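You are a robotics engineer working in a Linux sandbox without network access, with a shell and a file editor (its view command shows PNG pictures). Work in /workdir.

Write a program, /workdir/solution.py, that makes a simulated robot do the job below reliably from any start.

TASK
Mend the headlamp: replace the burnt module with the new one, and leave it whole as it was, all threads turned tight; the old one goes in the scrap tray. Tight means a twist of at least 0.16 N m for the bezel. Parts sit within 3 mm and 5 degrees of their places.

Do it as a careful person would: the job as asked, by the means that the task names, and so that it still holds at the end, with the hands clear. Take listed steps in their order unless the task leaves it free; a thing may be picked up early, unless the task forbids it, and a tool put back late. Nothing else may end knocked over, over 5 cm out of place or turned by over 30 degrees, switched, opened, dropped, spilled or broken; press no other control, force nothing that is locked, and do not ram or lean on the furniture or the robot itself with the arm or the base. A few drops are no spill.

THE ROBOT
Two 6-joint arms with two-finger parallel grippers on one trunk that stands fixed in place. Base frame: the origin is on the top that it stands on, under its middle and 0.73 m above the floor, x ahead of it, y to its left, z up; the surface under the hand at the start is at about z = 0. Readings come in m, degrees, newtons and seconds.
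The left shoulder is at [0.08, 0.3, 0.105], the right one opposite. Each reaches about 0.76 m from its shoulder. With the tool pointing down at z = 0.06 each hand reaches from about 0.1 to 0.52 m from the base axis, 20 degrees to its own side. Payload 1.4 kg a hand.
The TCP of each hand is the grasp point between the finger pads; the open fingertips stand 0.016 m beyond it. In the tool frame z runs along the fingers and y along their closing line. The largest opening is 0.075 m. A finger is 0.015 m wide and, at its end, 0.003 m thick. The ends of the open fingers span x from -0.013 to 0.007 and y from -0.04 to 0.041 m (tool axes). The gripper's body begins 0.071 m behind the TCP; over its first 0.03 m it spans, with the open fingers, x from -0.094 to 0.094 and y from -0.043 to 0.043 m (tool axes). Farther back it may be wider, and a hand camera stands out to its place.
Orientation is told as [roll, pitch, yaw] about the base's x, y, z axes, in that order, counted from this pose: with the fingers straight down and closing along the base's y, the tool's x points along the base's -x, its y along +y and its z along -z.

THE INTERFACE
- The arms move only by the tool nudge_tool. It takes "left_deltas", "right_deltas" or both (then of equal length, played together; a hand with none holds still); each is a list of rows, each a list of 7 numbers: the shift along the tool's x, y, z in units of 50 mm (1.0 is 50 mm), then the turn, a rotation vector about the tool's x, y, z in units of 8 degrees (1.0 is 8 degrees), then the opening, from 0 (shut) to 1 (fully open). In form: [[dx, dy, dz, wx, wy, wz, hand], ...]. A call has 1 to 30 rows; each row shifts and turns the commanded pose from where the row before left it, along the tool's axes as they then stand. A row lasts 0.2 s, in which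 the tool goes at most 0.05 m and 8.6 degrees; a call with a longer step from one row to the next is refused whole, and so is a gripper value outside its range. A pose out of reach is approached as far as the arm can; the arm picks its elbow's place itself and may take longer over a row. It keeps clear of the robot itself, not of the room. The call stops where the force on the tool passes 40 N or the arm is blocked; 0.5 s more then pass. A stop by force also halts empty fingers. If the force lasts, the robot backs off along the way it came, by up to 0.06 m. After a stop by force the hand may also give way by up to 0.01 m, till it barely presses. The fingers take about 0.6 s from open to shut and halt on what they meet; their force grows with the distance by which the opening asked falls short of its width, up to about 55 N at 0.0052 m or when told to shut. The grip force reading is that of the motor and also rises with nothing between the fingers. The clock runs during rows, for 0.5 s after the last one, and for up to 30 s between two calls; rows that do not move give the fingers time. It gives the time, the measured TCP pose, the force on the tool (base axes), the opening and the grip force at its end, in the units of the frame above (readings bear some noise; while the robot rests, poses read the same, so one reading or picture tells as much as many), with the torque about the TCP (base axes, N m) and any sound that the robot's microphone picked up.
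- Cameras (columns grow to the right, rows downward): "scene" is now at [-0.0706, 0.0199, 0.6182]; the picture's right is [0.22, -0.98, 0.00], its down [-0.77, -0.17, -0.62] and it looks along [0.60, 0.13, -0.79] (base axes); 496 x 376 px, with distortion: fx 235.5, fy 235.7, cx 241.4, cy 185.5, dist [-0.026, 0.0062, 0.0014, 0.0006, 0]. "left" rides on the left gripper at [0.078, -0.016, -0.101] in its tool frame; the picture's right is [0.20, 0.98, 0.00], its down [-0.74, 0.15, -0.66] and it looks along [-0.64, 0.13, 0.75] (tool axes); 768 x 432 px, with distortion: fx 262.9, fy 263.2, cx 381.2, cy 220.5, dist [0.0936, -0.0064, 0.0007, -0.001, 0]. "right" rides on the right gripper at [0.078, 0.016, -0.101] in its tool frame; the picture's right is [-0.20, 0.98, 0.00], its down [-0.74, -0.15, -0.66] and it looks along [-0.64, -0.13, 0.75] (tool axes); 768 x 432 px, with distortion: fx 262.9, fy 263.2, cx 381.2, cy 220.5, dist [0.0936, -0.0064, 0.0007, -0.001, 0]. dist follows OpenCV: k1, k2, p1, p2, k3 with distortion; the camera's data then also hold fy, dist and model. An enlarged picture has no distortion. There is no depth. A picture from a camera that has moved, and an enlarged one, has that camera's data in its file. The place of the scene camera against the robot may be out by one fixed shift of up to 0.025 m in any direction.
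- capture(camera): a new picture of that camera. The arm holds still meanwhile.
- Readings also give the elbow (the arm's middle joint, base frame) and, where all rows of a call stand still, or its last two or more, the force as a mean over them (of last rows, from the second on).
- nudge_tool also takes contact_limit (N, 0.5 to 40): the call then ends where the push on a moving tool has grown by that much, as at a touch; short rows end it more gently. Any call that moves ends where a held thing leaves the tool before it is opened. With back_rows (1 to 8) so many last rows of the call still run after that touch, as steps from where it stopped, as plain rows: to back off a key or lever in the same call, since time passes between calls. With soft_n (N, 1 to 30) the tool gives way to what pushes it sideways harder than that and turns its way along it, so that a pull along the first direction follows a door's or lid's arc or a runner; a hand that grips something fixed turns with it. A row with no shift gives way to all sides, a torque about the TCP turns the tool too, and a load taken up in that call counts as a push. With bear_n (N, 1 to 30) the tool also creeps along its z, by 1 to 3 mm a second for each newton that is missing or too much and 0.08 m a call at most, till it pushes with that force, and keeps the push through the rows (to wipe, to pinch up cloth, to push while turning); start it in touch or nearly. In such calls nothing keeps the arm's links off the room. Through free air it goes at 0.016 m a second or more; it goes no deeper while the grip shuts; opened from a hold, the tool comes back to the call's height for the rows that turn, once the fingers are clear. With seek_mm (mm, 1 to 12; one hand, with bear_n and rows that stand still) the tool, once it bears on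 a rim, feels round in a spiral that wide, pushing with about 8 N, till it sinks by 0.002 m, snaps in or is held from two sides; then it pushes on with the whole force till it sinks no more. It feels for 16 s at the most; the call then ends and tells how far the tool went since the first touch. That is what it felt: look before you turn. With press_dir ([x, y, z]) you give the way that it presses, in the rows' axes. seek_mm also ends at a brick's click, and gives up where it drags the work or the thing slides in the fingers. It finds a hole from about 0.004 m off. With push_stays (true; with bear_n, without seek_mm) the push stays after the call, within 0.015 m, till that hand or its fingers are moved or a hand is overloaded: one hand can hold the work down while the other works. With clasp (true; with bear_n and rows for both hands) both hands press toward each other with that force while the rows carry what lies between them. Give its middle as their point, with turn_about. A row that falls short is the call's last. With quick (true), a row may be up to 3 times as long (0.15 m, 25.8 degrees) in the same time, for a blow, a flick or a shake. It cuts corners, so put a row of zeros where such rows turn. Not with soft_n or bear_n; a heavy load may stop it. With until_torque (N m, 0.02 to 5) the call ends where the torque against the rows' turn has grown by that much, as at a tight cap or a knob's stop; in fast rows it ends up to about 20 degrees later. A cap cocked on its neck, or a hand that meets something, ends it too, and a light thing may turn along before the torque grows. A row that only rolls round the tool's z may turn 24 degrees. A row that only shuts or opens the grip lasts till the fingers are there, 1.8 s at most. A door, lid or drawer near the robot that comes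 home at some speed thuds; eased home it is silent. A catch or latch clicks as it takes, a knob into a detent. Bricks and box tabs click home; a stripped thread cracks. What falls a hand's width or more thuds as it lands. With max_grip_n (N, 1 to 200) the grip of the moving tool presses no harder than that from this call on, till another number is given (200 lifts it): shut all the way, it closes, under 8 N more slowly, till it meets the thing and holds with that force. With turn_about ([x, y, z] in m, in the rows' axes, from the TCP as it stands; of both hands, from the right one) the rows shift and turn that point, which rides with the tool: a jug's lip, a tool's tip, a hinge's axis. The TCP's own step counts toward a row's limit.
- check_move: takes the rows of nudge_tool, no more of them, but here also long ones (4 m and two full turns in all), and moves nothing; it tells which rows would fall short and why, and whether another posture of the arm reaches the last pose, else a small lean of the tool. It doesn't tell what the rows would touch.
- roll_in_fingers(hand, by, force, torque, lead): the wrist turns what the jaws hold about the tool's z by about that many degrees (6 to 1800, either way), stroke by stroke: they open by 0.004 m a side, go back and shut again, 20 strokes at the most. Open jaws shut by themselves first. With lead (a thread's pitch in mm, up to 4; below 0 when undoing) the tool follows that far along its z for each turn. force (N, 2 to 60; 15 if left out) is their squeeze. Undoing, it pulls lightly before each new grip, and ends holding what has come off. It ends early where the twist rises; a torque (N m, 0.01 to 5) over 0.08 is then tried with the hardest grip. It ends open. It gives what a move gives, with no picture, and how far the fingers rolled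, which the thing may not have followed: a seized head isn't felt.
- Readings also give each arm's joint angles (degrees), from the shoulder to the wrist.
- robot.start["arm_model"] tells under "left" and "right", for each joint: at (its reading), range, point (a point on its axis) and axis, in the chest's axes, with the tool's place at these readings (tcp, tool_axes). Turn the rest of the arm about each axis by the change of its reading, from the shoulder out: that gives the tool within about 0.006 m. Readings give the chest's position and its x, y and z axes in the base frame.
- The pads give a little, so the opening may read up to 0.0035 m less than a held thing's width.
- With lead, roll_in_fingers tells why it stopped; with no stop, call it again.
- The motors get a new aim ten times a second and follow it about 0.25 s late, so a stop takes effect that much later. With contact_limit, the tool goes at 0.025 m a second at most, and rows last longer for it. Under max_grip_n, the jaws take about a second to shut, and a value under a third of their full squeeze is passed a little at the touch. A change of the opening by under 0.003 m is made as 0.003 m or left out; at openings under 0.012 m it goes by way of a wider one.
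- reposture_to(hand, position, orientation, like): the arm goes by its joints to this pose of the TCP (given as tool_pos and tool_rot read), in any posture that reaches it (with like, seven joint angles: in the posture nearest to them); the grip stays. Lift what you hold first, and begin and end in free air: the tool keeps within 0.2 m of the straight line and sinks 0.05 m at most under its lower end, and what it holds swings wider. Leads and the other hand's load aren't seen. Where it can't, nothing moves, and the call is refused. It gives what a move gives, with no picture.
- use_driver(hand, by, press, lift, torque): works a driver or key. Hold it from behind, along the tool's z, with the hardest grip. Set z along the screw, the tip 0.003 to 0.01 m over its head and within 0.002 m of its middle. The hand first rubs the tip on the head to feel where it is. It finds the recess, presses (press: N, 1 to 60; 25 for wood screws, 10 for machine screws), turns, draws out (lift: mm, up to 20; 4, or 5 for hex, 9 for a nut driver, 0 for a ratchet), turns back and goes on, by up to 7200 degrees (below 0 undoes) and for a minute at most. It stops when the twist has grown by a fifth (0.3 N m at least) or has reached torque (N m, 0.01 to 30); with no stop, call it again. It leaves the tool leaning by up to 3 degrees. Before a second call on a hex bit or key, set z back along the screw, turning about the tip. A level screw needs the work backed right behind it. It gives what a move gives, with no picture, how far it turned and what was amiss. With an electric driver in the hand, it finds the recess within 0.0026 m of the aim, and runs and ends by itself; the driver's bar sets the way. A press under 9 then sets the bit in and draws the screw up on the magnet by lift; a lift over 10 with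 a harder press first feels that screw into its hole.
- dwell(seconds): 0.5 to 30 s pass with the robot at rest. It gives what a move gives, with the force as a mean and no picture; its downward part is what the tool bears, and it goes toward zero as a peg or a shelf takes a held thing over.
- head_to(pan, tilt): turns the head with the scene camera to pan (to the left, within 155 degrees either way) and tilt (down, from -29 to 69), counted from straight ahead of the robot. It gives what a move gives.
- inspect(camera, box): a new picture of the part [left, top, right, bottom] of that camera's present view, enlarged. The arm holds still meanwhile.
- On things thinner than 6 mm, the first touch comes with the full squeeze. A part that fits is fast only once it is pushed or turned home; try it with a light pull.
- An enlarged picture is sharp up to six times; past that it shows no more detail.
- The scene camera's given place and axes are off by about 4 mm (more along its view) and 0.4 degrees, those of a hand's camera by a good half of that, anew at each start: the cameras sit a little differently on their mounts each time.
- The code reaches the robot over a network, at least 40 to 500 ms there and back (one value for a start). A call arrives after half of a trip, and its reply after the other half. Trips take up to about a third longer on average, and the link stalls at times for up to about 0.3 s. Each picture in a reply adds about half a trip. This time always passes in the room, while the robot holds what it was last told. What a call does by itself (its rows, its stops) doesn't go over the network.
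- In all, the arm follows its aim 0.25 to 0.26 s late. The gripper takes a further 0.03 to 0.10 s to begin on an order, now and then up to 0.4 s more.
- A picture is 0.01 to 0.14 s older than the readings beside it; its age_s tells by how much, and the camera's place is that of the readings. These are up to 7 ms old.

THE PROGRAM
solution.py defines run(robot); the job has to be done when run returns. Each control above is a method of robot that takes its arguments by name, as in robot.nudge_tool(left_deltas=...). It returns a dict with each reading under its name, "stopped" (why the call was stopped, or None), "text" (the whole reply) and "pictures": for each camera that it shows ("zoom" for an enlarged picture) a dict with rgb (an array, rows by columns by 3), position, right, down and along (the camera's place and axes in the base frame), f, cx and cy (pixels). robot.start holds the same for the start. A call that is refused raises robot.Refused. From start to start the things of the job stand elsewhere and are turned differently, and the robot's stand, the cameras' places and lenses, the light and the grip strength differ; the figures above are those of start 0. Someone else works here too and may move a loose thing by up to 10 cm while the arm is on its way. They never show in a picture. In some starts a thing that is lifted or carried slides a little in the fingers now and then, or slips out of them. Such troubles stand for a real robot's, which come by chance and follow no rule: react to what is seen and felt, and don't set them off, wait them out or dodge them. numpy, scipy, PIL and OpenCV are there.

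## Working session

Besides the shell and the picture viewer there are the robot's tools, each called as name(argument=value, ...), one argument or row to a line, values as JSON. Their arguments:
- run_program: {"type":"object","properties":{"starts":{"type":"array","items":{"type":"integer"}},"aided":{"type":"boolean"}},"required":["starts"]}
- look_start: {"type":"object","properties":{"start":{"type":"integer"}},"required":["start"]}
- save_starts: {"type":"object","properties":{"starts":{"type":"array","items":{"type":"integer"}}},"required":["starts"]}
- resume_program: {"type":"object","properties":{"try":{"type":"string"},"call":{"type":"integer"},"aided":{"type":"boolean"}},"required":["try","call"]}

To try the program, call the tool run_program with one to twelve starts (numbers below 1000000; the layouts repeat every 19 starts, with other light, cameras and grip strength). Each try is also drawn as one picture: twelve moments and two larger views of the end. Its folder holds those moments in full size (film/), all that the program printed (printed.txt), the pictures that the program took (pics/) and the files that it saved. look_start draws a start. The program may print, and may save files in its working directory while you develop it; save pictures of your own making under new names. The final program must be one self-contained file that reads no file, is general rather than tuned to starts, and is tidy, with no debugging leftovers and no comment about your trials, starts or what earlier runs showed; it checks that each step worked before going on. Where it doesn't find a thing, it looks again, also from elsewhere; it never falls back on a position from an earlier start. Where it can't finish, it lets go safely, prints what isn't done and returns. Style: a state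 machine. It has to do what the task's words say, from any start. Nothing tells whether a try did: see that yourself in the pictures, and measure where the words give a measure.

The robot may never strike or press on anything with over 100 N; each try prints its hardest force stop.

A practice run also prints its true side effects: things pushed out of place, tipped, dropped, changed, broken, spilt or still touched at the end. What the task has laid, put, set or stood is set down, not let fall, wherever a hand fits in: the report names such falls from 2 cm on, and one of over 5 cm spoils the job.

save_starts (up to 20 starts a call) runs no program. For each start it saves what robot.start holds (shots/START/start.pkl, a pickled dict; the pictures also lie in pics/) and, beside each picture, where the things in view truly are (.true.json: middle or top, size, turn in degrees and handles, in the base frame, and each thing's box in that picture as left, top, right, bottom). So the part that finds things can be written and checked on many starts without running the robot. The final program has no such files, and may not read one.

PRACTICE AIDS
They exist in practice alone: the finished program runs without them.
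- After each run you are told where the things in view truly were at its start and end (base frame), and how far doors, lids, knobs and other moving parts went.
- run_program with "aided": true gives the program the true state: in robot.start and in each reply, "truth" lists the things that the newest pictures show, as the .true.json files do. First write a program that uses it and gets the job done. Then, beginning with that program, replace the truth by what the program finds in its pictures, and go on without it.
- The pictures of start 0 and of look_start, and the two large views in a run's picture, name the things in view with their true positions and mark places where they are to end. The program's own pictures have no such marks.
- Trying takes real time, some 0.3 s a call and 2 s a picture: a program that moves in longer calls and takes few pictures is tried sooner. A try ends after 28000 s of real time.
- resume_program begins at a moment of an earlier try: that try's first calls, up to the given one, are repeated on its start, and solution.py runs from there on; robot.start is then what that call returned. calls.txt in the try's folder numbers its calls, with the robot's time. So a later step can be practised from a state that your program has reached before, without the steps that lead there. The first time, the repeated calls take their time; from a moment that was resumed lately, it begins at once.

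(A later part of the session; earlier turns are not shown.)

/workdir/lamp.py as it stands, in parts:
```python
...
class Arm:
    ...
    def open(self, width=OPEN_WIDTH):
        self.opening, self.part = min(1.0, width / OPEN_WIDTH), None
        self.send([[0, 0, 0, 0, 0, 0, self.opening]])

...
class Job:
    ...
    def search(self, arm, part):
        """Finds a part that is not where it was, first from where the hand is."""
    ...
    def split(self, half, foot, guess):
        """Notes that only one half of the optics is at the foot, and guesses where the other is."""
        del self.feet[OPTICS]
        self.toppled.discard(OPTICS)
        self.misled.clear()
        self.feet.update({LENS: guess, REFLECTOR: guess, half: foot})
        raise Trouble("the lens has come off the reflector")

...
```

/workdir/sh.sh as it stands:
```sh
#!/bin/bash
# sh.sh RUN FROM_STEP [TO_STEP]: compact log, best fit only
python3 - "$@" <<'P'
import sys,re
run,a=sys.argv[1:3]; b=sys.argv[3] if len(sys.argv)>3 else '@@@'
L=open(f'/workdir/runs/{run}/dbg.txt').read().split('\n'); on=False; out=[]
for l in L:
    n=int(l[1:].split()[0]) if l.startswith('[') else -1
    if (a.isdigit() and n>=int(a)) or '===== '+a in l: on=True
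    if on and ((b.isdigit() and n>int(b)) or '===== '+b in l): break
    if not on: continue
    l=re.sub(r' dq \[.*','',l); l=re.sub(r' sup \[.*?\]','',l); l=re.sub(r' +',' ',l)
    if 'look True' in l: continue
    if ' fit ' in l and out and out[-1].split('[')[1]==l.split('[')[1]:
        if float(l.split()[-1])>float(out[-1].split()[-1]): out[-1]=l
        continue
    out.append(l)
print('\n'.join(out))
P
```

run_program(
  starts=[436,437,438,439,440,441,442,443,444,445,446,447],
  aided=true,
)

```text
start 436: the program ran to its end; ended at 961 s after 607 calls; force stops 0; side effects: none; picture: runs/066_start436/film.png
truly, at the start (base frame, m): new module middle [0.394, 0.005, 0.023], turned 124.0 degrees; lens middle [0.32, 0.05, 0.08], turned -90.0 degrees; bezel middle [0.32, 0.05, 0.067], turned -90.0 degrees; scrap tray top [0.415, 0.235, 0.016], turned -90.0 degrees; scrap tray middle [0.415, 0.235, 0.022], turned -90.0 degrees; headlamp board middle [0.365, 0.05, 0.012], turned -90.0 degrees; headlamp body middle [0.319, 0.05, 0.031], turned -90.0 degrees; headlamp leaflet middle [0.633, 0.05, 0.133], turned -90.0 degrees
truly, at the end (base frame, m): lens middle [0.319, 0.051, 0.08], turned -145.0 degrees; bezel middle [0.32, 0.05, 0.067], turned 32.0 degrees; burnt module middle [0.416, 0.234, 0.027], turned -25.0 degrees; scrap tray top [0.415, 0.235, 0.016], turned -90.0 degrees; scrap tray middle [0.415, 0.235, 0.022], turned -90.0 degrees; headlamp body middle [0.319, 0.05, 0.031], turned -91.0 degrees; headlamp board middle [0.365, 0.05, 0.012], turned -90.0 degrees
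Trying to put the burnt module in the scrap tray: dropped.
Trying to put in the new module: dropped.
Trying to put in the new module: the new module has toppled.
Trying to stand up what has toppled: the new module has toppled.
Trying to stand up what has toppled: the new module has toppled.
The headlamp is mended and the burnt module is in the scrap tray.

start 437: the program ran to its end; ended at 1469 s after 790 calls; force stops 0; side effects: lamp body was pushed out of place; picture: runs/066_start437/film.png
truly, at the start (base frame, m): new module middle [0.402, -0.144, 0.023], turned 163.0 degrees; lens middle [0.32, -0.1, 0.08], turned -90.0 degrees; bezel middle [0.32, -0.1, 0.067], turned -90.0 degrees; scrap tray top [0.415, 0.085, 0.016], turned -90.0 degrees; headlamp board middle [0.365, -0.1, 0.012], turned -90.0 degrees; headlamp body middle [0.319, -0.1, 0.031], turned -90.0 degrees; scrap tray middle [0.415, 0.085, 0.022], turned -90.0 degrees; headlamp leaflet middle [0.633, -0.1, 0.133], turned -90.0 degrees
truly, at the end (base frame, m): new module middle [0.24, 0.004, 0.054], turned 73.0 degrees; reflector middle [0.395, -0.178, 0.024], turned -49.0 degrees; lens middle [0.394, -0.176, 0.041], turned -15.0 degrees; bezel middle [0.241, -0.183, 0.036], turned 18.0 degrees; burnt module middle [0.416, 0.084, 0.027], turned -30.0 degrees; scrap tray top [0.415, 0.085, 0.016], turned -90.0 degrees; headlamp board middle [0.365, -0.1, 0.012], turned -90.0 degrees; scrap tray middle [0.415, 0.085, 0.022], turned -90.0 degrees; headlamp body middle [0.24, 0.005, 0.031], turned 160.0 degrees; headlamp leaflet middle [0.633, -0.1, 0.133], turned -90.0 degrees
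Trying to put the burnt module in the scrap tray: dropped.
Trying to put back the reflector and lens: the right arm stopped (stopped in row 8 (right hand): the held thing left the tool; the commanded pose is now the measured one).
Trying to put back the reflector and lens: the reflector and lens is not between the fingers.
Trying to put back the reflector and lens: the reflector and lens has shifted in the fingers.
Trying to put back the reflector and lens: the lens has come off the reflector.
Trying to put the lens back on the reflector: the reflector has toppled.
Trying to stand up what has toppled: the right arm stopped (stopped in row 4 (right hand): the held thing left the tool; the commanded pose is now the measured one).
Trying to free the hands: the reflector left the fingers.
Trying to put the lens back on the reflector: the reflector has toppled.
Trying to stand up what has toppled: the reflector has toppled.
Trying to stand up what has toppled: the fingers did not close on the reflector.
Trying to put the lens back on the reflector: the reflector cannot be taken where it seemed to stand.
Trying to stand up what has toppled: the reflector does not lie where it seemed to.
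Trying to put the lens back on the reflector: the reflector has toppled.
Trying to stand up what has toppled: the fingers did not close on the reflector.
Trying to stand up what has toppled: the fingers did not close on the reflector.
Trying to stand up what has toppled: the fingers did not close on the reflector.
Trying to stand up what has toppled: the fingers did not close on the reflector.
Trying to stand up what has toppled: the fingers did not close on the reflector.
Trying to stand up what has toppled: the fingers did not close on the reflector.
Trying to stand up what has toppled: the fingers did not close on the reflector.
Trying to stand up what has toppled: the fingers did not close on the reflector.
Trying to stand up what has toppled: the fingers did not close on the reflector.
Not done: stand up what has toppled; put the lens back on the reflector; put back the reflector and lens; put back the bezel; screw the bezel tight; draw the hands clear.

start 438: the program ran to its end; ended at 612 s after 434 calls; force stops 0; side effects: none; picture: runs/066_start438/film.png
truly, at the start (base frame, m): new module middle [0.392, -0.086, 0.023], turned -175.0 degrees; lens middle [0.27, -0.05, 0.08], turned -90.0 degrees; bezel middle [0.27, -0.05, 0.067], turned -90.0 degrees; scrap tray top [0.365, 0.135, 0.016], turned -90.0 degrees; scrap tray middle [0.365, 0.135, 0.022], turned -90.0 degrees; headlamp board middle [0.315, -0.05, 0.012], turned -90.0 degrees; headlamp body middle [0.269, -0.05, 0.031], turned -90.0 degrees; headlamp leaflet middle [0.583, -0.05, 0.133], turned -90.0 degrees
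truly, at the end (base frame, m): new module middle [0.269, -0.05, 0.054], turned -98.0 degrees; lens middle [0.269, -0.05, 0.08], turned -90.0 degrees; bezel middle [0.27, -0.05, 0.067], turned 83.0 degrees; burnt module middle [0.368, 0.135, 0.027], turned -59.0 degrees; scrap tray top [0.365, 0.135, 0.016], turned -90.0 degrees; scrap tray middle [0.365, 0.135, 0.022], turned -90.0 degrees; headlamp body middle [0.269, -0.05, 0.031], turned -91.0 degrees; headlamp board middle [0.315, -0.05, 0.012], turned -90.0 degrees; headlamp leaflet middle [0.583, -0.05, 0.133], turned -90.0 degrees
Trying to put the burnt module in the scrap tray: dropped.
The headlamp is mended and the burnt module is in the scrap tray.

start 439: the program ran to its end; ended at 678 s after 500 calls; force stops 0; side effects: none; picture: runs/066_start439/film.png
truly, at the start (base frame, m): new module middle [0.424, -0.172, 0.023], turned -56.0 degrees; lens middle [0.32, 0.0, 0.08], turned -90.0 degrees; bezel middle [0.32, 0.0, 0.067], turned -90.0 degrees; scrap tray top [0.415, 0.185, 0.016], turned -90.0 degrees; scrap tray middle [0.415, 0.185, 0.022], turned -90.0 degrees; headlamp board middle [0.365, 0.0, 0.012], turned -90.0 degrees; headlamp body middle [0.319, 0.0, 0.031], turned -90.0 degrees; headlamp leaflet middle [0.633, 0.0, 0.133], turned -90.0 degrees
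truly, at the end (base frame, m): lens middle [0.32, 0.0, 0.08], turned -90.0 degrees; bezel middle [0.32, 0.0, 0.067], turned 27.0 degrees; burnt module middle [0.44, 0.187, 0.027], turned 112.0 degrees; scrap tray top [0.432, 0.19, 0.016], turned -112.0 degrees; scrap tray middle [0.432, 0.19, 0.022], turned -112.0 degrees; headlamp body middle [0.319, 0.0, 0.031], turned -91.0 degrees; headlamp board middle [0.365, 0.0, 0.012], turned -90.0 degrees
Trying to put the burnt module in the scrap tray: dropped.
Trying to put the burnt module in the scrap tray: the fingers did not close on the burnt module.
The headlamp is mended and the burnt module is in the scrap tray.

start 440: the program ran to its end; ended at 1317 s after 826 calls; force stops 0; side effects: none; picture: runs/066_start440/film.png
truly, at the start (base frame, m): new module middle [0.386, -0.207, 0.023], turned 118.0 degrees; lens middle [0.27, -0.05, 0.08], turned -90.0 degrees; bezel middle [0.27, -0.05, 0.067], turned -90.0 degrees; scrap tray top [0.374, -0.081, 0.016], turned -142.0 degrees; scrap tray middle [0.374, -0.081, 0.022], turned -142.0 degrees; headlamp board middle [0.315, -0.05, 0.012], turned -90.0 degrees; headlamp body middle [0.269, -0.05, 0.031], turned -90.0 degrees; headlamp leaflet middle [0.583, -0.05, 0.133], turned -90.0 degrees
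truly, at the end (base frame, m): new module middle [0.269, -0.05, 0.054], turned 51.0 degrees; reflector middle [0.269, -0.05, 0.067], turned -85.0 degrees; lens middle [0.269, -0.049, 0.08], turned -86.0 degrees; bezel middle [0.27, -0.05, 0.067], turned 27.0 degrees; burnt module middle [0.388, -0.086, 0.028], turned 149.0 degrees; scrap tray top [0.382, -0.087, 0.016], turned -130.0 degrees; scrap tray middle [0.382, -0.087, 0.022], turned -130.0 degrees; headlamp body middle [0.269, -0.05, 0.031], turned -91.0 degrees; headlamp board middle [0.315, -0.05, 0.012], turned -90.0 degrees
Trying to put the burnt module in the scrap tray: dropped.
Trying to put the burnt module in the scrap tray: the burnt module cannot be taken where it seemed to stand.
Trying to put the burnt module in the scrap tray: the burnt module has toppled.
Trying to put the burnt module in the scrap tray: the fingers did not close on the burnt module.
Trying to put in the new module: dropped.
Trying to put in the new module: the fingers did not close on the new module.
Trying to put back the reflector and lens: the reflector is not seen under the lens.
Trying to free the hands: the lens has come off the reflector.
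The headlamp is mended and the burnt module is in the scrap tray.

start 441: the program ran to its end; ended at 1133 s after 586 calls; force stops 0; side effects: none; picture: runs/066_start441/film.png
truly, at the start (base frame, m): new module middle [0.329, -0.15, 0.023], turned 168.0 degrees; lens middle [0.22, 0.0, 0.08], turned -90.0 degrees; bezel middle [0.22, 0.0, 0.067], turned -90.0 degrees; scrap tray top [0.316, 0.021, 0.016], turned -118.0 degrees; scrap tray middle [0.316, 0.021, 0.022], turned -118.0 degrees; headlamp leaflet middle [0.533, 0.0, 0.133], turned -90.0 degrees; headlamp board middle [0.265, 0.0, 0.012], turned -90.0 degrees; headlamp body middle [0.219, 0.0, 0.031], turned -90.0 degrees
truly, at the end (base frame, m): lens middle [0.22, 0.0, 0.08], turned -89.0 degrees; bezel middle [0.22, 0.0, 0.067], turned 24.0 degrees; burnt module middle [0.336, 0.029, 0.028], turned 44.0 degrees; scrap tray top [0.313, 0.02, 0.016], turned -119.0 degrees; scrap tray middle [0.313, 0.02, 0.022], turned -119.0 degrees; headlamp body middle [0.219, 0.0, 0.031], turned -91.0 degrees; headlamp board middle [0.265, 0.0, 0.012], turned -90.0 degrees; headlamp leaflet middle [0.533, 0.0, 0.133], turned -90.0 degrees
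Trying to put the burnt module in the scrap tray: dropped.
Trying to put the burnt module in the scrap tray: the burnt module has toppled.
Trying to put the burnt module in the scrap tray: the fingers did not close on the burnt module.
Trying to put the burnt module in the scrap tray: the fingers did not close on the burnt module.
Trying to put the burnt module in the scrap tray: the burnt module does not lie where it seemed to.
Trying to put the burnt module in the scrap tray: the burnt module has toppled.
Trying to put in the new module: dropped.
The headlamp is mended and the burnt module is in the scrap tray.

start 442: the program ran to its end; ended at 741 s after 437 calls; force stops 0; side effects: none; picture: runs/066_start442/film.png
truly, at the start (base frame, m): new module middle [0.471, -0.144, 0.023], turned 138.0 degrees; lens middle [0.32, -0.05, 0.08], turned -90.0 degrees; bezel middle [0.32, -0.05, 0.067], turned -90.0 degrees; scrap tray top [0.415, 0.135, 0.016], turned -90.0 degrees; scrap tray middle [0.415, 0.135, 0.022], turned -90.0 degrees; headlamp board middle [0.365, -0.05, 0.012], turned -90.0 degrees; headlamp body middle [0.319, -0.05, 0.031], turned -90.0 degrees; headlamp leaflet middle [0.633, -0.05, 0.133], turned -90.0 degrees
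truly, at the end (base frame, m): new module middle [0.319, -0.05, 0.054], turned 159.0 degrees; reflector middle [0.319, -0.05, 0.067], turned -90.0 degrees; lens middle [0.318, -0.05, 0.08], turned -89.0 degrees; bezel middle [0.32, -0.05, 0.067], turned 28.0 degrees; burnt module middle [0.418, 0.133, 0.027], turned -60.0 degrees; scrap tray top [0.415, 0.135, 0.016], turned -90.0 degrees; scrap tray middle [0.415, 0.135, 0.022], turned -90.0 degrees; headlamp body middle [0.319, -0.05, 0.031], turned -91.0 degrees; headlamp board middle [0.365, -0.05, 0.012], turned -90.0 degrees
truly, parts that move: light switch rocker turns from -7 (shut) to 7 (open) degrees: 7 at the start, 7 to 7 on the way, 7 at the end
Trying to put the burnt module in the scrap tray: dropped.
The headlamp is mended and the burnt module is in the scrap tray.

start 443: the program ran to its end; ended at 812 s after 556 calls; force stops 0; side effects: none; picture: runs/066_start443/film.png
truly, at the start (base frame, m): new module middle [0.434, -0.12, 0.023], turned -35.0 degrees; lens middle [0.32, -0.05, 0.08], turned -90.0 degrees; bezel middle [0.32, -0.05, 0.067], turned -90.0 degrees; scrap tray top [0.415, 0.135, 0.016], turned -90.0 degrees; scrap tray middle [0.415, 0.135, 0.022], turned -90.0 degrees; headlamp board middle [0.365, -0.05, 0.012], turned -90.0 degrees; headlamp body middle [0.319, -0.05, 0.031], turned -90.0 degrees; headlamp leaflet middle [0.633, -0.05, 0.133], turned -90.0 degrees
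truly, at the end (base frame, m): reflector middle [0.319, -0.05, 0.067], turned -30.0 degrees; lens middle [0.319, -0.05, 0.08], turned -30.0 degrees; bezel middle [0.32, -0.05, 0.067], turned 26.0 degrees; burnt module middle [0.417, 0.136, 0.027], turned -146.0 degrees; scrap tray top [0.415, 0.135, 0.016], turned -90.0 degrees; scrap tray middle [0.415, 0.135, 0.022], turned -90.0 degrees; headlamp body middle [0.319, -0.05, 0.031], turned -91.0 degrees; headlamp board middle [0.365, -0.05, 0.012], turned -90.0 degrees
Trying to put the burnt module in the scrap tray: the left arm stopped (stopped in row 5 (left hand): the held thing left the tool; the commanded pose is now the measured one).
Trying to put the burnt module in the scrap tray: the burnt module is not between the fingers.
Trying to put the burnt module in the scrap tray: the burnt module cannot be taken where it seemed to stand.
The headlamp is mended and the burnt module is in the scrap tray.

start 444: the program ran to its end; ended at 871 s after 587 calls; force stops 0; side effects: none; picture: runs/066_start444/film.png
truly, at the start (base frame, m): new module middle [0.428, -0.112, 0.023], turned 96.0 degrees; lens middle [0.32, 0.0, 0.08], turned -90.0 degrees; bezel middle [0.32, 0.0, 0.067], turned -90.0 degrees; scrap tray top [0.415, 0.185, 0.016], turned -90.0 degrees; scrap tray middle [0.415, 0.185, 0.022], turned -90.0 degrees; headlamp board middle [0.365, 0.0, 0.012], turned -90.0 degrees; headlamp body middle [0.319, 0.0, 0.031], turned -90.0 degrees; headlamp leaflet middle [0.633, 0.0, 0.133], turned -90.0 degrees
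truly, at the end (base frame, m): new module middle [0.32, 0.0, 0.054], turned 116.0 degrees; reflector middle [0.319, 0.0, 0.067], turned 106.0 degrees; lens middle [0.319, 0.001, 0.08], turned -91.0 degrees; bezel middle [0.32, 0.0, 0.067], turned 24.0 degrees; burnt module middle [0.419, 0.187, 0.027], turned -166.0 degrees; scrap tray top [0.418, 0.188, 0.016], turned -91.0 degrees; scrap tray middle [0.418, 0.188, 0.022], turned -91.0 degrees; headlamp body middle [0.319, 0.0, 0.031], turned -91.0 degrees; headlamp board middle [0.365, 0.0, 0.012], turned -90.0 degrees
Trying to take off the reflector and lens: the reflector is not seen under the lens.
Trying to free the hands: the lens has come off the reflector.
Trying to put the lens back on the reflector: the reflector has toppled.
Trying to put the burnt module in the scrap tray: dropped.
Trying to put the burnt module in the scrap tray: the fingers did not close on the burnt module.
The headlamp is mended and the burnt module is in the scrap tray.

start 445: the program ran to its end; ended at 831 s after 482 calls; force stops 0; side effects: none; picture: runs/066_start445/film.png
truly, at the start (base frame, m): new module middle [0.386, -0.207, 0.023], turned 70.0 degrees; lens middle [0.32, 0.0, 0.08], turned -90.0 degrees; bezel middle [0.32, 0.0, 0.067], turned -90.0 degrees; scrap tray top [0.441, -0.015, 0.016], turned -73.0 degrees; scrap tray middle [0.441, -0.015, 0.022], turned -73.0 degrees; headlamp board middle [0.365, 0.0, 0.012], turned -90.0 degrees; headlamp body middle [0.319, 0.0, 0.031], turned -90.0 degrees; headlamp leaflet middle [0.633, 0.0, 0.133], turned -90.0 degrees
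truly, at the end (base frame, m): lens middle [0.319, 0.0, 0.08], turned -86.0 degrees; bezel middle [0.32, 0.0, 0.067], turned 30.0 degrees; burnt module middle [0.448, -0.013, 0.027], turned 127.0 degrees; scrap tray top [0.441, -0.015, 0.016], turned -73.0 degrees; headlamp body middle [0.319, 0.0, 0.031], turned -91.0 degrees; headlamp board middle [0.365, 0.0, 0.012], turned -90.0 degrees; scrap tray middle [0.441, -0.015, 0.022], turned -73.0 degrees
Trying to put the burnt module in the scrap tray: dropped.
Trying to put the burnt module in the scrap tray: the burnt module cannot be taken where it seemed to stand.
Trying to put in the new module: dropped.
The headlamp is mended and the burnt module is in the scrap tray.

start 446: the program ran to its end; ended at 599 s after 461 calls; force stops 0; side effects: none; picture: runs/066_start446/film.png
truly, at the start (base frame, m): new module middle [0.363, -0.085, 0.023], turned -82.0 degrees; lens middle [0.27, -0.1, 0.08], turned -90.0 degrees; bezel middle [0.27, -0.1, 0.067], turned -90.0 degrees; scrap tray top [0.365, 0.085, 0.016], turned -90.0 degrees; scrap tray middle [0.365, 0.085, 0.022], turned -90.0 degrees; headlamp board middle [0.315, -0.1, 0.012], turned -90.0 degrees; headlamp body middle [0.269, -0.1, 0.031], turned -90.0 degrees; headlamp leaflet middle [0.583, -0.1, 0.133], turned -90.0 degrees
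truly, at the end (base frame, m): new module middle [0.269, -0.1, 0.054], turned -18.0 degrees; reflector middle [0.269, -0.1, 0.067], turned -91.0 degrees; lens middle [0.269, -0.1, 0.08], turned -91.0 degrees; bezel middle [0.27, -0.1, 0.067], turned 27.0 degrees; burnt module middle [0.365, 0.083, 0.027], turned -33.0 degrees; scrap tray top [0.365, 0.085, 0.016], turned -90.0 degrees; headlamp body middle [0.269, -0.1, 0.031], turned -91.0 degrees; headlamp board middle [0.315, -0.1, 0.012], turned -90.0 degrees; scrap tray middle [0.365, 0.085, 0.022], turned -90.0 degrees; headlamp leaflet middle [0.583, -0.1, 0.133], turned -90.0 degrees
Trying to put the burnt module in the scrap tray: dropped.
Trying to put in the new module: dropped.
The headlamp is mended and the burnt module is in the scrap tray.

start 447: the program ran to its end; ended at 720 s after 441 calls; force stops 0; side effects: none; picture: runs/066_start447/film.png
truly, at the start (base frame, m): new module middle [0.42, -0.013, 0.023], turned 131.0 degrees; lens middle [0.32, 0.05, 0.08], turned -90.0 degrees; bezel middle [0.32, 0.05, 0.067], turned -90.0 degrees; scrap tray top [0.415, 0.235, 0.016], turned -90.0 degrees; scrap tray middle [0.415, 0.235, 0.022], turned -90.0 degrees; headlamp board middle [0.365, 0.05, 0.012], turned -90.0 degrees; headlamp body middle [0.319, 0.05, 0.031], turned -90.0 degrees; headlamp leaflet middle [0.633, 0.05, 0.133], turned -90.0 degrees
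truly, at the end (base frame, m): lens middle [0.319, 0.05, 0.08], turned -97.0 degrees; bezel middle [0.32, 0.05, 0.067], turned 25.0 degrees; burnt module middle [0.415, 0.236, 0.027], turned -51.0 degrees; scrap tray top [0.415, 0.236, 0.016], turned -89.0 degrees; scrap tray middle [0.415, 0.236, 0.022], turned -89.0 degrees; headlamp body middle [0.319, 0.05, 0.031], turned -91.0 degrees; headlamp board middle [0.365, 0.05, 0.012], turned -90.0 degrees
Trying to put the burnt module in the scrap tray: dropped.
Trying to put in the new module: dropped.
The headlamp is mended and the burnt module is in the scrap tray.
```

```bash
cd /workdir && cp -r src src_v8; for s in 439 444; do echo "== $s"; awk '/#### DROP burnt/{f=1} f' runs/066_start$s/dbg.txt | grep -E "DROP|TRUTH (burnt|scrap)|PLAN|TROUBLE|close|tumble|find burnt.*array|=====" | awk '/FIT_NEW/{exit} {print}' | cut -c1-135 | uniq -f3 | head -24; done
```

```text
== 439
[195 270s] #### DROP burnt module row 6 of 9 left 69
[196 272s]       TRUTH burnt module [388.0 103.0   6.0] tilt 133 yaw 55.0
[196 272s]       TRUTH scrap tray [416.0 189.0  12.0] tilt 0 yaw -92.0
[197 276s] !!!! TROUBLE dropped
[197 276s] ===== RECOVER
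[198 277s] ===== SCRAP_OLD
[198 277s] PLAN burnt module left lean 10 0 5.3
[214 297s]       TRUTH scrap tray [432.0 190.0  12.0] tilt 0 yaw -112.0
[215 298s] !!!! TROUBLE the fingers did not close on the burnt module
[215 298s] ===== RECOVER
[216 300s] ===== SCRAP_OLD
[216 300s] PLAN burnt module left lean 0 -60 3.5
[223 308s]   find burnt module 223 ('array', array([390.5, 105.5,  12.0]))
[223 308s] PLAN burnt module left lean 0 -90 4.7
[230 317s]   find burnt module 230 ('array', array([389.5, 106.5,  12.0]))
[230 317s] PLAN burnt module left lean 0 -100 4.6
[237 328s]   find burnt module 237 ('array', array([389.5, 106.5,  12.0]))
[237 328s] PLAN burnt module left lean 10 30 3.8
[243 336s]       TRUTH burnt module [390.0 103.0   6.0] tilt 135 yaw 60.0
[244 339s]       TRUTH burnt module [390.0 103.0   6.0] tilt 137 yaw 60.0
[250 346s]       TRUTH burnt module [390.0 103.0   6.0] tilt 138 yaw 61.0
[253 349s]       TRUTH burnt module [394.0 102.0   8.0] tilt 162 yaw 67.0
[253 349s] close l foot [392.4 105.3  11.9] tilt 0.2 spin 30 err [ 0.9  0.5 -0.1] F [0.5, -0.3, -0.4] tw 0.01 w 0.0234 14.9
[254 351s]       TRUTH burnt module [394.0 102.0  69.0] tilt 163 yaw 67.0
== 444
[293 456s] #### DROP burnt module row 6 of 9 left 75
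[294 459s]       TRUTH burnt module [376.0 120.0  12.0] tilt 0 yaw -70.0
[295 463s] !!!! TROUBLE dropped
[295 463s] ===== RECOVER
[296 464s] ===== SCRAP_OLD
[296 464s] PLAN burnt module left lean 0 0 5.9
[303 471s]   find burnt module 303 ('array', array([371.5, 118.5,  12.0]))
[303 471s] PLAN burnt module left lean 0 -30 5.0
[319 495s]       TRUTH burnt module [365.0 130.0  12.0] tilt 2 yaw -116.0
[319 495s]       TRUTH scrap tray [414.0 182.0  12.0] tilt 0 yaw -88.0
[320 496s]       TRUTH burnt module [363.0 148.0  12.0] tilt 1 yaw -114.0
[320 496s]       TRUTH scrap tray [416.0 190.0  12.0] tilt 0 yaw -93.0
[320 496s] !!!! TROUBLE the fingers did not close on the burnt module
[320 496s] ===== RECOVER
[321 498s]       TRUTH burnt module [363.0 148.0  12.0] tilt 0 yaw -114.0
[321 498s] ===== SCRAP_OLD
[321 498s] PLAN burnt module left lean 0 60 5.3
[326 504s]   find burnt module 326 ('array', array([362.5, 147.5,  12.0]))
[326 504s] PLAN burnt module left lean 0 -30 5.3
[334 517s]       TRUTH scrap tray [417.0 190.0  12.0] tilt 0 yaw -93.0
[343 528s]       TRUTH burnt module [363.0 150.0  12.0] tilt 0 yaw -115.0
[343 528s]       TRUTH scrap tray [418.0 188.0  12.0] tilt 0 yaw -91.0
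[343 528s] close l foot [363.7 149.2   9.4] tilt 0.3 spin -30 err [ 0.3  0.4 -2.5] F [2.1, -1.3, 1.6] tw -0.01 w 0.023 15.1
[344 530s]       TRUTH burnt module [364.0 149.0  71.0] tilt 0 yaw -115.0
```

```bash
cd /workdir && awk '/===== FIT_OPTICS/{f=1} f' runs/066_start437/dbg.txt | grep -E "TRUTH (refl|lens|headlamp)|PLAN|TROUBLE|close|tumble loc|find.*array|=====" | grep -v RECOVER | cut -c1-125 | sed 's/      TRUTH/T/; s/ yaw.*//' | uniq -f2 | head -75
```

```text
[240 361s] ===== FIT_OPTICS
[240 361s] PLAN reflector and lens right lean 10 0 5.5
[250 376s] close r foot [242.2 -21.5  12.8] tilt 0.2 spin 0 err [-0.2 -0.1  0.9] F [-1.0, -1.1, 0.4] tw -0.02 w 0.0344 17.0
[251 379s] T reflector [242.0 -30.0  12.0] tilt 0
[251 379s] T lens [243.0 -28.0  24.0] tilt 24
[251 379s] !!!! TROUBLE the right arm stopped (stopped in row 8 (right hand): the held thing left the tool; the commanded pos
[252 380s] ===== FIT_OPTICS
[252 380s] PLAN reflector and lens right lean 10 0 5.4
[261 385s] PLAN reflector and lens right lean 10 0 5.5
[270 396s] !!!! TROUBLE the reflector and lens is not between the fingers
[271 399s] ===== FIT_OPTICS
[271 399s] PLAN reflector and lens right lean 0 30 5.1
[280 402s]   find reflector and lens 280 ('array', array([244.5, -27.5,  12.0]))
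[280 402s] PLAN reflector and lens right lean 0 -30 5.1
[289 412s] PLAN reflector and lens right lean 0 -30 5.2
[299 429s] T reflector [243.0 -30.0  12.0] tilt 0
[299 429s] T lens [244.0 -27.0  24.0] tilt 25
[299 429s] close r foot [241.6 -29.5  11.7] tilt 0.2 spin -30 err [ 0.4 -0.5 -0.4] F [-0.9, -2.4, 0.3] tw 0.02 w 0.0342 15.8
[300 431s] T reflector [244.0 -29.0  73.0] tilt 0
[300 431s] T lens [244.0 -26.0  85.0] tilt 25
[302 431s] !!!! TROUBLE the reflector and lens has shifted in the fingers
[303 433s] T reflector [244.0 -29.0 100.0] tilt 1
[303 433s] T lens [245.0 -26.0 113.0] tilt 25
[304 436s] T reflector [ 396.0 -178.0  101.0] tilt 1
[304 436s] T lens [ 394.0 -176.0  113.0] tilt 25
[305 438s] T reflector [ 395.0 -178.0   44.0] tilt 1
[305 438s] T lens [ 394.0 -176.0   57.0] tilt 25
[306 439s] T lens [ 394.0 -176.0   56.0] tilt 25
[306 439s] close r foot [ 395.5 -179.8   43.5] tilt 0.3 spin -100 err [-0.4  0.3 -0.8] F [-0.3, -0.7, 0.0] tw -0.01 w 0.0344 
[307 443s] T reflector [ 395.0 -178.0   12.0] tilt 0
[307 443s] T lens [ 394.0 -176.0   24.0] tilt 25
[308 444s] T lens [ 394.0 -176.0   24.0] tilt 24
[316 445s]   find reflector and lens 316 ('array', array([ 393.5, -173.5,   12.0]))
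[316 445s] ===== FIT_OPTICS
[316 445s] PLAN reflector and lens right lean 0 60 5.1
[325 456s]   find reflector and lens 325 ('array', array([ 393.5, -177.5,   12.0]))
[325 456s] PLAN reflector and lens right lean 0 -60 5.1
[334 465s]   find reflector and lens 334 ('array', array([ 395.5, -174.5,   12.0]))
[334 465s] PLAN reflector and lens right lean 10 -30 5.1
[343 471s]   find reflector and lens 343 ('array', array([ 397.5, -175.5,   12.0]))
[343 471s] PLAN reflector and lens right lean 0 90 5.0
[349 480s] !!!! TROUBLE the lens has come off the reflector
[349 480s] ===== JOIN_OPTICS
[349 480s] PLAN reflector right lean 0 -90 4.9
[378 534s]   find toppled reflector ('array', array([312.5, -68.5,  12.0]))
[378 534s] !!!! TROUBLE the reflector has toppled
[378 534s] ===== RIGHT
[386 550s]   tumble locate reflector [310.0 -82.3  30.9] [ -6.2 -99.7  -3.6] unlike [99, 97, 95, 94] share 0.58
[386 550s] PLAN reflector right tumble [-45.0 -16.5  33.0] top [ 6.2 99.7  3.6] at [310.0 -82.3  30.9]
[386 550s] PLAN reflector right tumble [-45   0   0] top [ 6.2 99.7  3.6] at [310.0 -82.3  30.9]
[390 574s] T headlamp body [ 320.0 -101.0   12.0] tilt 0
[392 577s] T headlamp body [ 320.0 -100.0   12.0] tilt 0
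[393 579s] T headlamp body [ 319.0 -100.0   12.0] tilt 0
[393 579s] close r foot [314.3 -82.6  26.6] tilt 1.9 spin -45 err [ 3.2 -0.4 14.6] F [-0.9, -1.2, 7.1] tw 0.14 w 0.0391 12.2
[394 581s] T headlamp body [ 318.0 -101.0   12.0] tilt 0
[394 581s] !!!! TROUBLE the right arm stopped (stopped in row 4 (right hand): the held thing left the tool; the commanded pos
[395 583s] !!!! TROUBLE the reflector left the fingers
[396 584s] ===== JOIN_OPTICS
[396 584s] PLAN reflector right lean 0 -30 4.6
[426 630s]   find toppled reflector ('array', array([308.5, -70.5,  12.0]))
[426 630s] !!!! TROUBLE the reflector has toppled
[426 630s] ===== RIGHT
[434 646s]   tumble locate reflector [324.8 -87.3  40.6] [-41.2 -32.9  85.0] unlike [100, 100, 98, 97] share 0.54
[434 646s] PLAN reflector left tumble [-95 -33  33] top [ 41.2  32.9 -85.0] at [324.8 -87.3  40.6]
[434 646s] PLAN reflector right tumble [10  0  0] top [ 41.2  32.9 -85.0] at [324.8 -87.3  40.6]
[440 670s] T lens [ 394.0 -176.0   24.0] tilt 23
[441 674s] T headlamp body [318.0 -99.0  12.0] tilt 0
[441 674s] close r foot [329.9 -93.1  18.5] tilt 1.6 spin 10 err [ 4.1 -5.3  6.5] F [1.5, -1.9, 3.4] tw 0.11 w 0.033 15.2
[442 677s] T headlamp body [319.0 -96.0  60.0] tilt 1
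[444 682s] T headlamp body [247.0 -49.0  58.0] tilt 2
[445 682s] T headlamp body [247.0 -49.0  57.0] tilt 2
[446 684s] T headlamp body [246.0 -49.0  57.0] tilt 2
[447 685s] T headlamp body [250.0 -51.0  -1.0] tilt 12
[448 688s] T headlamp body [251.0 -52.0  -1.0] tilt 11
[449 689s] T headlamp body [252.0 -51.0  -2.0] tilt 11
```

```bash
cd /workdir && ./sh.sh 066_start439 198 215 | grep -vE "look" | cut -c1-140 | head -24; echo; ./sh.sh 066_start444 303 320 | grep -vE "look" | cut -c1-140 | head -24; ls runs/066_start439/pics | awk -F_ '$1>205 && $1<232' | tr '\n' ' '; echo; ls runs/066_start444/pics | awk -F_ '$1>325 && $1<365' | tr '\n' ' '
```

```text
[198 277s] open l foot [406.1 165.4 75.0] tilt 0.2 spin 0 err [0.0 0.1 0.0] F [0.0, 0.4, -0.3] tw 0.01 w 0.0399 0.0
[198 277s] ===== SCRAP_OLD
[198 277s] PLAN burnt module left lean 10 0 5.3
[199 278s] move l foot [405.6 165.1 60.3] tilt 0.3 spin 0 err [-0.3 -0.2 -2.9] F [2.7, -0.7, 0.7] tw -0.01 w 0.0399
[200 280s] open l foot [405.2 164.8 60.2] tilt 0.4 spin 0 err [-0.7 -0.5 -3.1] F [0.5, 0.4, 0.0] tw -0.03 w 0.0521 0.0
[202 280s] fit burnt module [390.2 156.5 16.1] tilt [0.0 0.1] share 0.66
[203 281s] move l foot [392.2 159.6 57.6] tilt 0.4 spin 0 err [ 2.2 3.1 -3.5] F [1.7, 0.5, 1.3] tw 0.04 w 0.0521
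[204 283s] move l foot [391.6 159.0 13.8] tilt 0.4 spin 0 err [ 1.6 2.5 -2.2] F [-0.3, 0.6, -0.2] tw -0.03 w 0.0521
[205 286s] shake l foot [390.7 159.5 12.2] tilt 0.6 spin 0 err [ 0.8 2.9 -3.8] F [0.3, 1.1, -0.4] tw 0.01 w 0.0521
[207 286s] fit burnt module [392.5 158.2 16.7] tilt [-0.2 0.1] share 0.75
[208 289s] shake l foot [393.9 159.8 14.2] tilt 0.2 spin 0 err [ 1.4 1.6 -1.8] F [1.5, 0.2, 0.5] tw -0.02 w 0.0521
[210 289s] fit burnt module [396.1 157.1 14.9] tilt [-0.1 -0.1] share 0.79
[211 292s] shake l foot [391.2 159.8 14.0] tilt 0.3 spin 0 err [-0.5 1.9 -2.0] F [-0.4, 0.0, 0.2] tw -0.02 w 0.0521
[213 292s] fit burnt module [390.2 158.1 17.1] tilt [ 0.1 -0.1] share 0.78
[214 297s] TRUTH scrap tray [432.0 190.0 12.0] tilt 0 yaw -112.0
[215 298s] open l foot [391.3 160.0 14.4] tilt 0.3 spin 0 err [-0.7 1.5 -1.8] F [0.1, 0.3, -0.9] tw -0.05 w 0.0521 0.0
[215 298s] !!!! TROUBLE the fingers did not close on the burnt module
[215 298s] ===== RECOVER

[303 471s] find burnt module 303 ('array', array([371.5, 118.5, 12.0]))
[303 471s] PLAN burnt module left lean 0 -30 5.0
[304 475s] move l foot [372.1 119.0 60.7] tilt 0.4 spin -30 err [ 0.8 0.6 -2.6] F [-3.6, 1.4, -1.6] tw -0.05 w 0.0519
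[305 476s] open l foot [372.2 118.8 60.7] tilt 0.4 spin -30 err [ 0.9 0.4 -2.6] F [-2.4, 1.1, -1.0] tw -0.01 w 0.0519 0.2
[307 476s] fit burnt module [376.0 120.9 11.4] tilt [-0.4 -0.0] share 0.94
[308 477s] move l foot [378.1 120.1 58.6] tilt 0.3 spin -30 err [ 2.4 -0.5 -2.8] F [-3.4, 1.9, -1.5] tw 0.03 w 0.0519
[309 480s] move l foot [374.7 120.8 20.1] tilt 0.4 spin -30 err [-0.9 0.2 8.1] F [3.4, -0.9, 9.7] tw -0.01 w 0.0519
[310 482s] shake l foot [375.2 120.9 20.7] tilt 0.4 spin -30 err [-0.6 0.3 8.7] F [0.4, -1.0, 4.8] tw 0.01 w 0.0519
[312 482s] fit burnt module [376.3 121.4 11.5] tilt [-0.4 -0.0] share 0.95
[313 486s] shake l foot [374.6 121.0 21.0] tilt 0.3 spin -30 err [-1.4 -0.1 9.0] F [-0.5, -0.2, 5.6] tw 0.01 w 0.0519
[315 486s] fit burnt module [376.1 121.3 11.5] tilt [-0.4 -0.0] share 0.95
[316 490s] shake l foot [374.2 120.9 21.0] tilt 0.5 spin -30 err [-1.5 0.0 8.9] F [-0.4, -0.4, 6.0] tw 0.04 w 0.0519
[318 490s] fit burnt module [376.0 121.1 11.7] tilt [-0.5 -0.0] share 0.95
[319 495s] TRUTH burnt module [365.0 130.0 12.0] tilt 2 yaw -116.0
[319 495s] TRUTH scrap tray [414.0 182.0 12.0] tilt 0 yaw -88.0
[320 496s] TRUTH burnt module [363.0 148.0 12.0] tilt 1 yaw -114.0
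[320 496s] TRUTH scrap tray [416.0 190.0 12.0] tilt 0 yaw -93.0
[320 496s] open l foot [376.6 116.5 19.7] tilt 1.5 spin -30 err [ 0.5 -3.6 7.4] F [-0.8, -0.3, 5.7] tw -0.02 w 0.0514 0.1
[320 496s] !!!! TROUBLE the fingers did not close on the burnt module
[320 496s] ===== RECOVER
206_left.json 206_left.png 207_zoom.json 207_zoom.png 211_left.json 211_left.png 212_zoom.json 212_zoom.png 213_left.json 213_left.png 214_zoom.json 214_zoom.png 217_left.json 217_left.png 218_zoom.json 218_zoom.png 219_left.json 219_left.png 220_zoom.json 220_zoom.png 223_left.json 223_left.png 224_zoom.json 224_zoom.png 
326_left.json 326_left.png 327_zoom.json 327_zoom.png 330_left.json 330_left.png 331_zoom.json 331_zoom.png 338_left.json 338_left.png 339_zoom.json 339_zoom.png 340_left.json 340_left.png 342_zoom.json 342_zoom.png 345_left.json 345_left.png 346_zoom.json 346_zoom.png 351_left.json 351_left.png 352_zoom.json 352_zoom.png 354_left.json 354_left.png 355_zoom.json 355_zoom.png 357_left.json 357_left.png 358_zoom.json 358_zoom.png 
```

```bash
cd /workdir; for s in 440 441; do echo "== $s"; awk '/#### DROP burnt/{f=1} f' runs/066_start$s/dbg.txt | grep -E "DROP|TRUTH (burnt|scrap)|PLAN.*tumble|TROUBLE|close|tumble (loc|rim)|===== FIT_NEW|shake" | awk '/FIT_NEW/{exit} {print}' | sed 's/      TRUTH/T/; s/ top \[.*//; s/ tw .* w / w /' | cut -c1-120 | uniq -f2 | head -23; done; python3 - <<'E'
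import re,glob,numpy as np
e=[]
for f in glob.glob('/workdir/runs/04[679]_*/dbg.txt'):
    last=None;fit=None
    for l in open(f):
        if '] shake ' in l: last=np.array(re.search(r'foot \[(.*?)\]',l)[1].split(),float)
        if '  fit ' in l: fit=np.array(re.search(r'[a-z] \[(.*?)\]',l)[1].split(),float)
        if '] close ' in l and last is not None and fit is not None: e.append(np.linalg.norm(last-fit))
print(len(e),np.percentile(e,[50,90,99]),np.sort(e)[-8:])
E
```

```text
== 440
[172 261s] #### DROP burnt module row 4 of 11 left 76
[173 263s] T burnt module [467.0  58.0  11.0] tilt 90 yaw 36.0
[173 263s] T scrap tray [378.0 -85.0  12.0] tilt 0 yaw -139.0
[174 267s] T burnt module [482.0  69.0   6.0] tilt 90 yaw -180.0
[174 267s] !!!! TROUBLE dropped
[317 516s] !!!! TROUBLE the burnt module cannot be taken where it seemed to stand
[426 713s] !!!! TROUBLE the burnt module has toppled
[434 726s]   tumble locate burnt module [482.6  67.3  22.0] [  -0.6 -100.0    0.2] unlike [48, 55, 32, 23] share 0.57
[434 726s]   tumble rim 0 nearest 1000
[434 726s] PLAN burnt module left tumble [-115    0    0]
[435 745s] T burnt module [488.0  69.0  -5.0] tilt 90 yaw 179.0
[441 754s] shake l foot [479.0  68.4   2.0] tilt 0.4 spin -115 err [-3.4  1.1  2.0] F [0.7, 0.2, 0.9] w 0.0519
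[442 758s] T burnt module [487.0  69.0  -5.0] tilt 90 yaw 179.0
[443 759s] !!!! TROUBLE the fingers did not close on the burnt module
[452 771s]   tumble locate burnt module [487.6  67.7  13.2] [ 0.8 99.5 10.3] unlike [44, 54, 31, 25] share 0.69
[452 771s]   tumble rim 0 nearest 1000
[452 771s] PLAN burnt module left tumble [-105    0    0]
[459 798s] shake l foot [479.3  69.1   5.9] tilt 1.2 spin -105 err [-7.8  1.6  5.8] F [-3.6, 0.9, 1.3] w 0.0523
[460 801s] T burnt module [488.0  68.0  -5.0] tilt 90 yaw 168.0
[460 801s] close l foot [487.9  67.4   3.7] tilt 0.7 spin -105 err [ 0.0 -0.1  3.7] F [-0.6, 0.3, 0.3] w 0.0227 14.3
[461 803s] T burnt module [487.0  69.0  54.0] tilt 90 yaw 169.0
[462 804s] T burnt module [487.0  70.0  57.0] tilt 90 yaw 169.0
[463 807s] T burnt module [378.0 -78.0  58.0] tilt 90 yaw 142.0
== 441
[178 311s] #### DROP burnt module row 3 of 10 left 68
[179 313s] T burnt module [346.0  29.0  16.0] tilt 90 yaw 52.0
[179 313s] T scrap tray [317.0  20.0  12.0] tilt 0 yaw -118.0
[180 316s] T burnt module [345.0  27.0  14.0] tilt 90 yaw 52.0
[180 316s] !!!! TROUBLE dropped
[211 391s] !!!! TROUBLE the burnt module has toppled
[219 409s]   tumble locate burnt module [323.0 -19.1  23.2] [ 0.4  7.7 99.7] unlike [96, 96, 96, 93] share 0.50
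[219 409s]   tumble rim 327 nearest 0
[219 409s] PLAN burnt module left tumble [35  0  0]
[226 439s] shake l foot [324.9 -17.6  24.7] tilt 0.6 spin 35 err [ 1.7  1.6 12.8] F [0.0, 1.0, 4.9] w 0.0521
[227 443s] T burnt module [351.0  26.0  11.0] tilt 90 yaw 51.0
[227 443s] T scrap tray [329.0  22.0  12.0] tilt 0 yaw -116.0
[228 444s] T burnt module [340.0  27.0  14.0] tilt 90 yaw 48.0
[228 444s] T scrap tray [314.0  20.0  12.0] tilt 0 yaw -119.0
[228 444s] !!!! TROUBLE the fingers did not close on the burnt module
[239 469s]   tumble locate burnt module [319.6 -19.3  23.2] [ 1.7  9.6 99.5] unlike [96, 97, 96, 94] share 0.53
[239 469s]   tumble rim 217 nearest 7
[239 469s] PLAN burnt module right tumble [-40   0   0]
[245 494s] shake r foot [319.5 -19.8  25.1] tilt 0.8 spin -40 err [-0.3 -0.7 13.2] F [1.6, 1.1, 7.1] w 0.052
[246 498s] T burnt module [344.0  26.0  12.0] tilt 90 yaw 47.0
[246 498s] T scrap tray [324.0  19.0  12.0] tilt 0 yaw -118.0
[247 500s] T burnt module [335.0  28.0  16.0] tilt 90 yaw 44.0
[247 500s] T scrap tray [312.0  19.0  12.0] tilt 0 yaw -119.0
651 [1.3453624  2.7        4.74233228] [ 4.72546294  4.75920161  4.79270279  4.91629942  5.86685606  6.37338215
  6.9584481  76.90650168]
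```

```bash
cd /workdir && python3 - <<'E'
import re,glob,numpy as np
e=[]
for f in glob.glob('/workdir/runs/04[679]_*/dbg.txt')+glob.glob('/workdir/runs/066_*/dbg.txt'):
    sh=[]
    for l in open(f):
        if '] shake ' in l: sh.append(float(re.search(r'err \[(.*?)\]',l)[1].split()[2]))
        elif '] move ' in l or '] open ' in l: sh=[]
        elif '] close ' in l: e+=[(z,f[14:26],l[:12]) for z in sh]
z=np.array([a[0] for a in e]); print(len(e),np.percentile(z,[1,50,90,99])); print(sorted(e)[-10:])
E
grep -h "tumble locate" runs/066_*/dbg.txt | grep -v "share 0.[0-4]" | sed 's/.*locate //; s/\] \[.*\] unlike/]/' | awk '{k=$1; if(n[k]++<9) print}' | sort | cut -c1-90
```

```text
1309 [-2.892 -0.1    1.     2.1  ]
[(2.3, '046_start263', '[176 252s] c'), (2.3, '066_start446', '[203 278s] c'), (2.3, '066_start446', '[203 278s] c'), (2.6, '066_start440', '[739 1173s] '), (4.6, '066_start437', '[192 306s] c'), (5.1, '066_start437', '[192 306s] c'), (5.3, '066_start437', '[441 674s] c'), (5.8, '066_start440', '[460 801s] c'), (7.7, '066_start437', '[512 836s] c'), (14.4, '066_start437', '[393 579s] c')]
burnt module [317.1 -20.8  27.4] [93, 97, 96, 94] share 0.50
burnt module [319.6 -19.3  23.2] [96, 97, 96, 94] share 0.53
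burnt module [323.0 -19.1  23.2] [96, 96, 96, 93] share 0.50
burnt module [335.0  29.2  26.8] [60, 55, 40, 26] share 0.73
burnt module [369.3  52.7  21.6] [54, 55, 27, 12] share 0.62
burnt module [381.6 -82.2  25.7] [37, 42, 54, 59] share 0.55
burnt module [417.7 136.6  27.3] [61, 57, 36, 46] share 0.65
burnt module [482.6  67.3  22.0] [48, 55, 32, 23] share 0.57
burnt module [487.6  67.7  13.2] [44, 54, 31, 25] share 0.69
new module [233.2  56.7  21.7] [49, 10, 36, 8] share 0.65
new module [240.2  66.6  23.4] [26, 30, 34, 35] share 0.62
new module [416.7 138.8  22.6] [33, 46, 41, 62] share 0.74
reflector [236.0  -1.0  39.5] [65, 68, 38, 51] share 0.62
reflector [236.2  -1.5  39.3] [65, 70, 37, 50] share 0.61
reflector [236.3  -0.8  39.1] [65, 74, 37, 47] share 0.57
reflector [236.3  -1.2  39.0] [65, 70, 42, 49] share 0.60
reflector [239.7  -0.3  39.1] [68, 64, 37, 60] share 0.64
reflector [247.9 -48.3  46.7] [72, 44, 70, 75] share 0.62
reflector [249.7 -48.4  47.0] [61, 53, 68, 77] share 0.55
reflector [310.0 -82.3  30.9] [99, 97, 95, 94] share 0.58
reflector [324.8 -87.3  40.6] [100, 100, 98, 97] share 0.54
```

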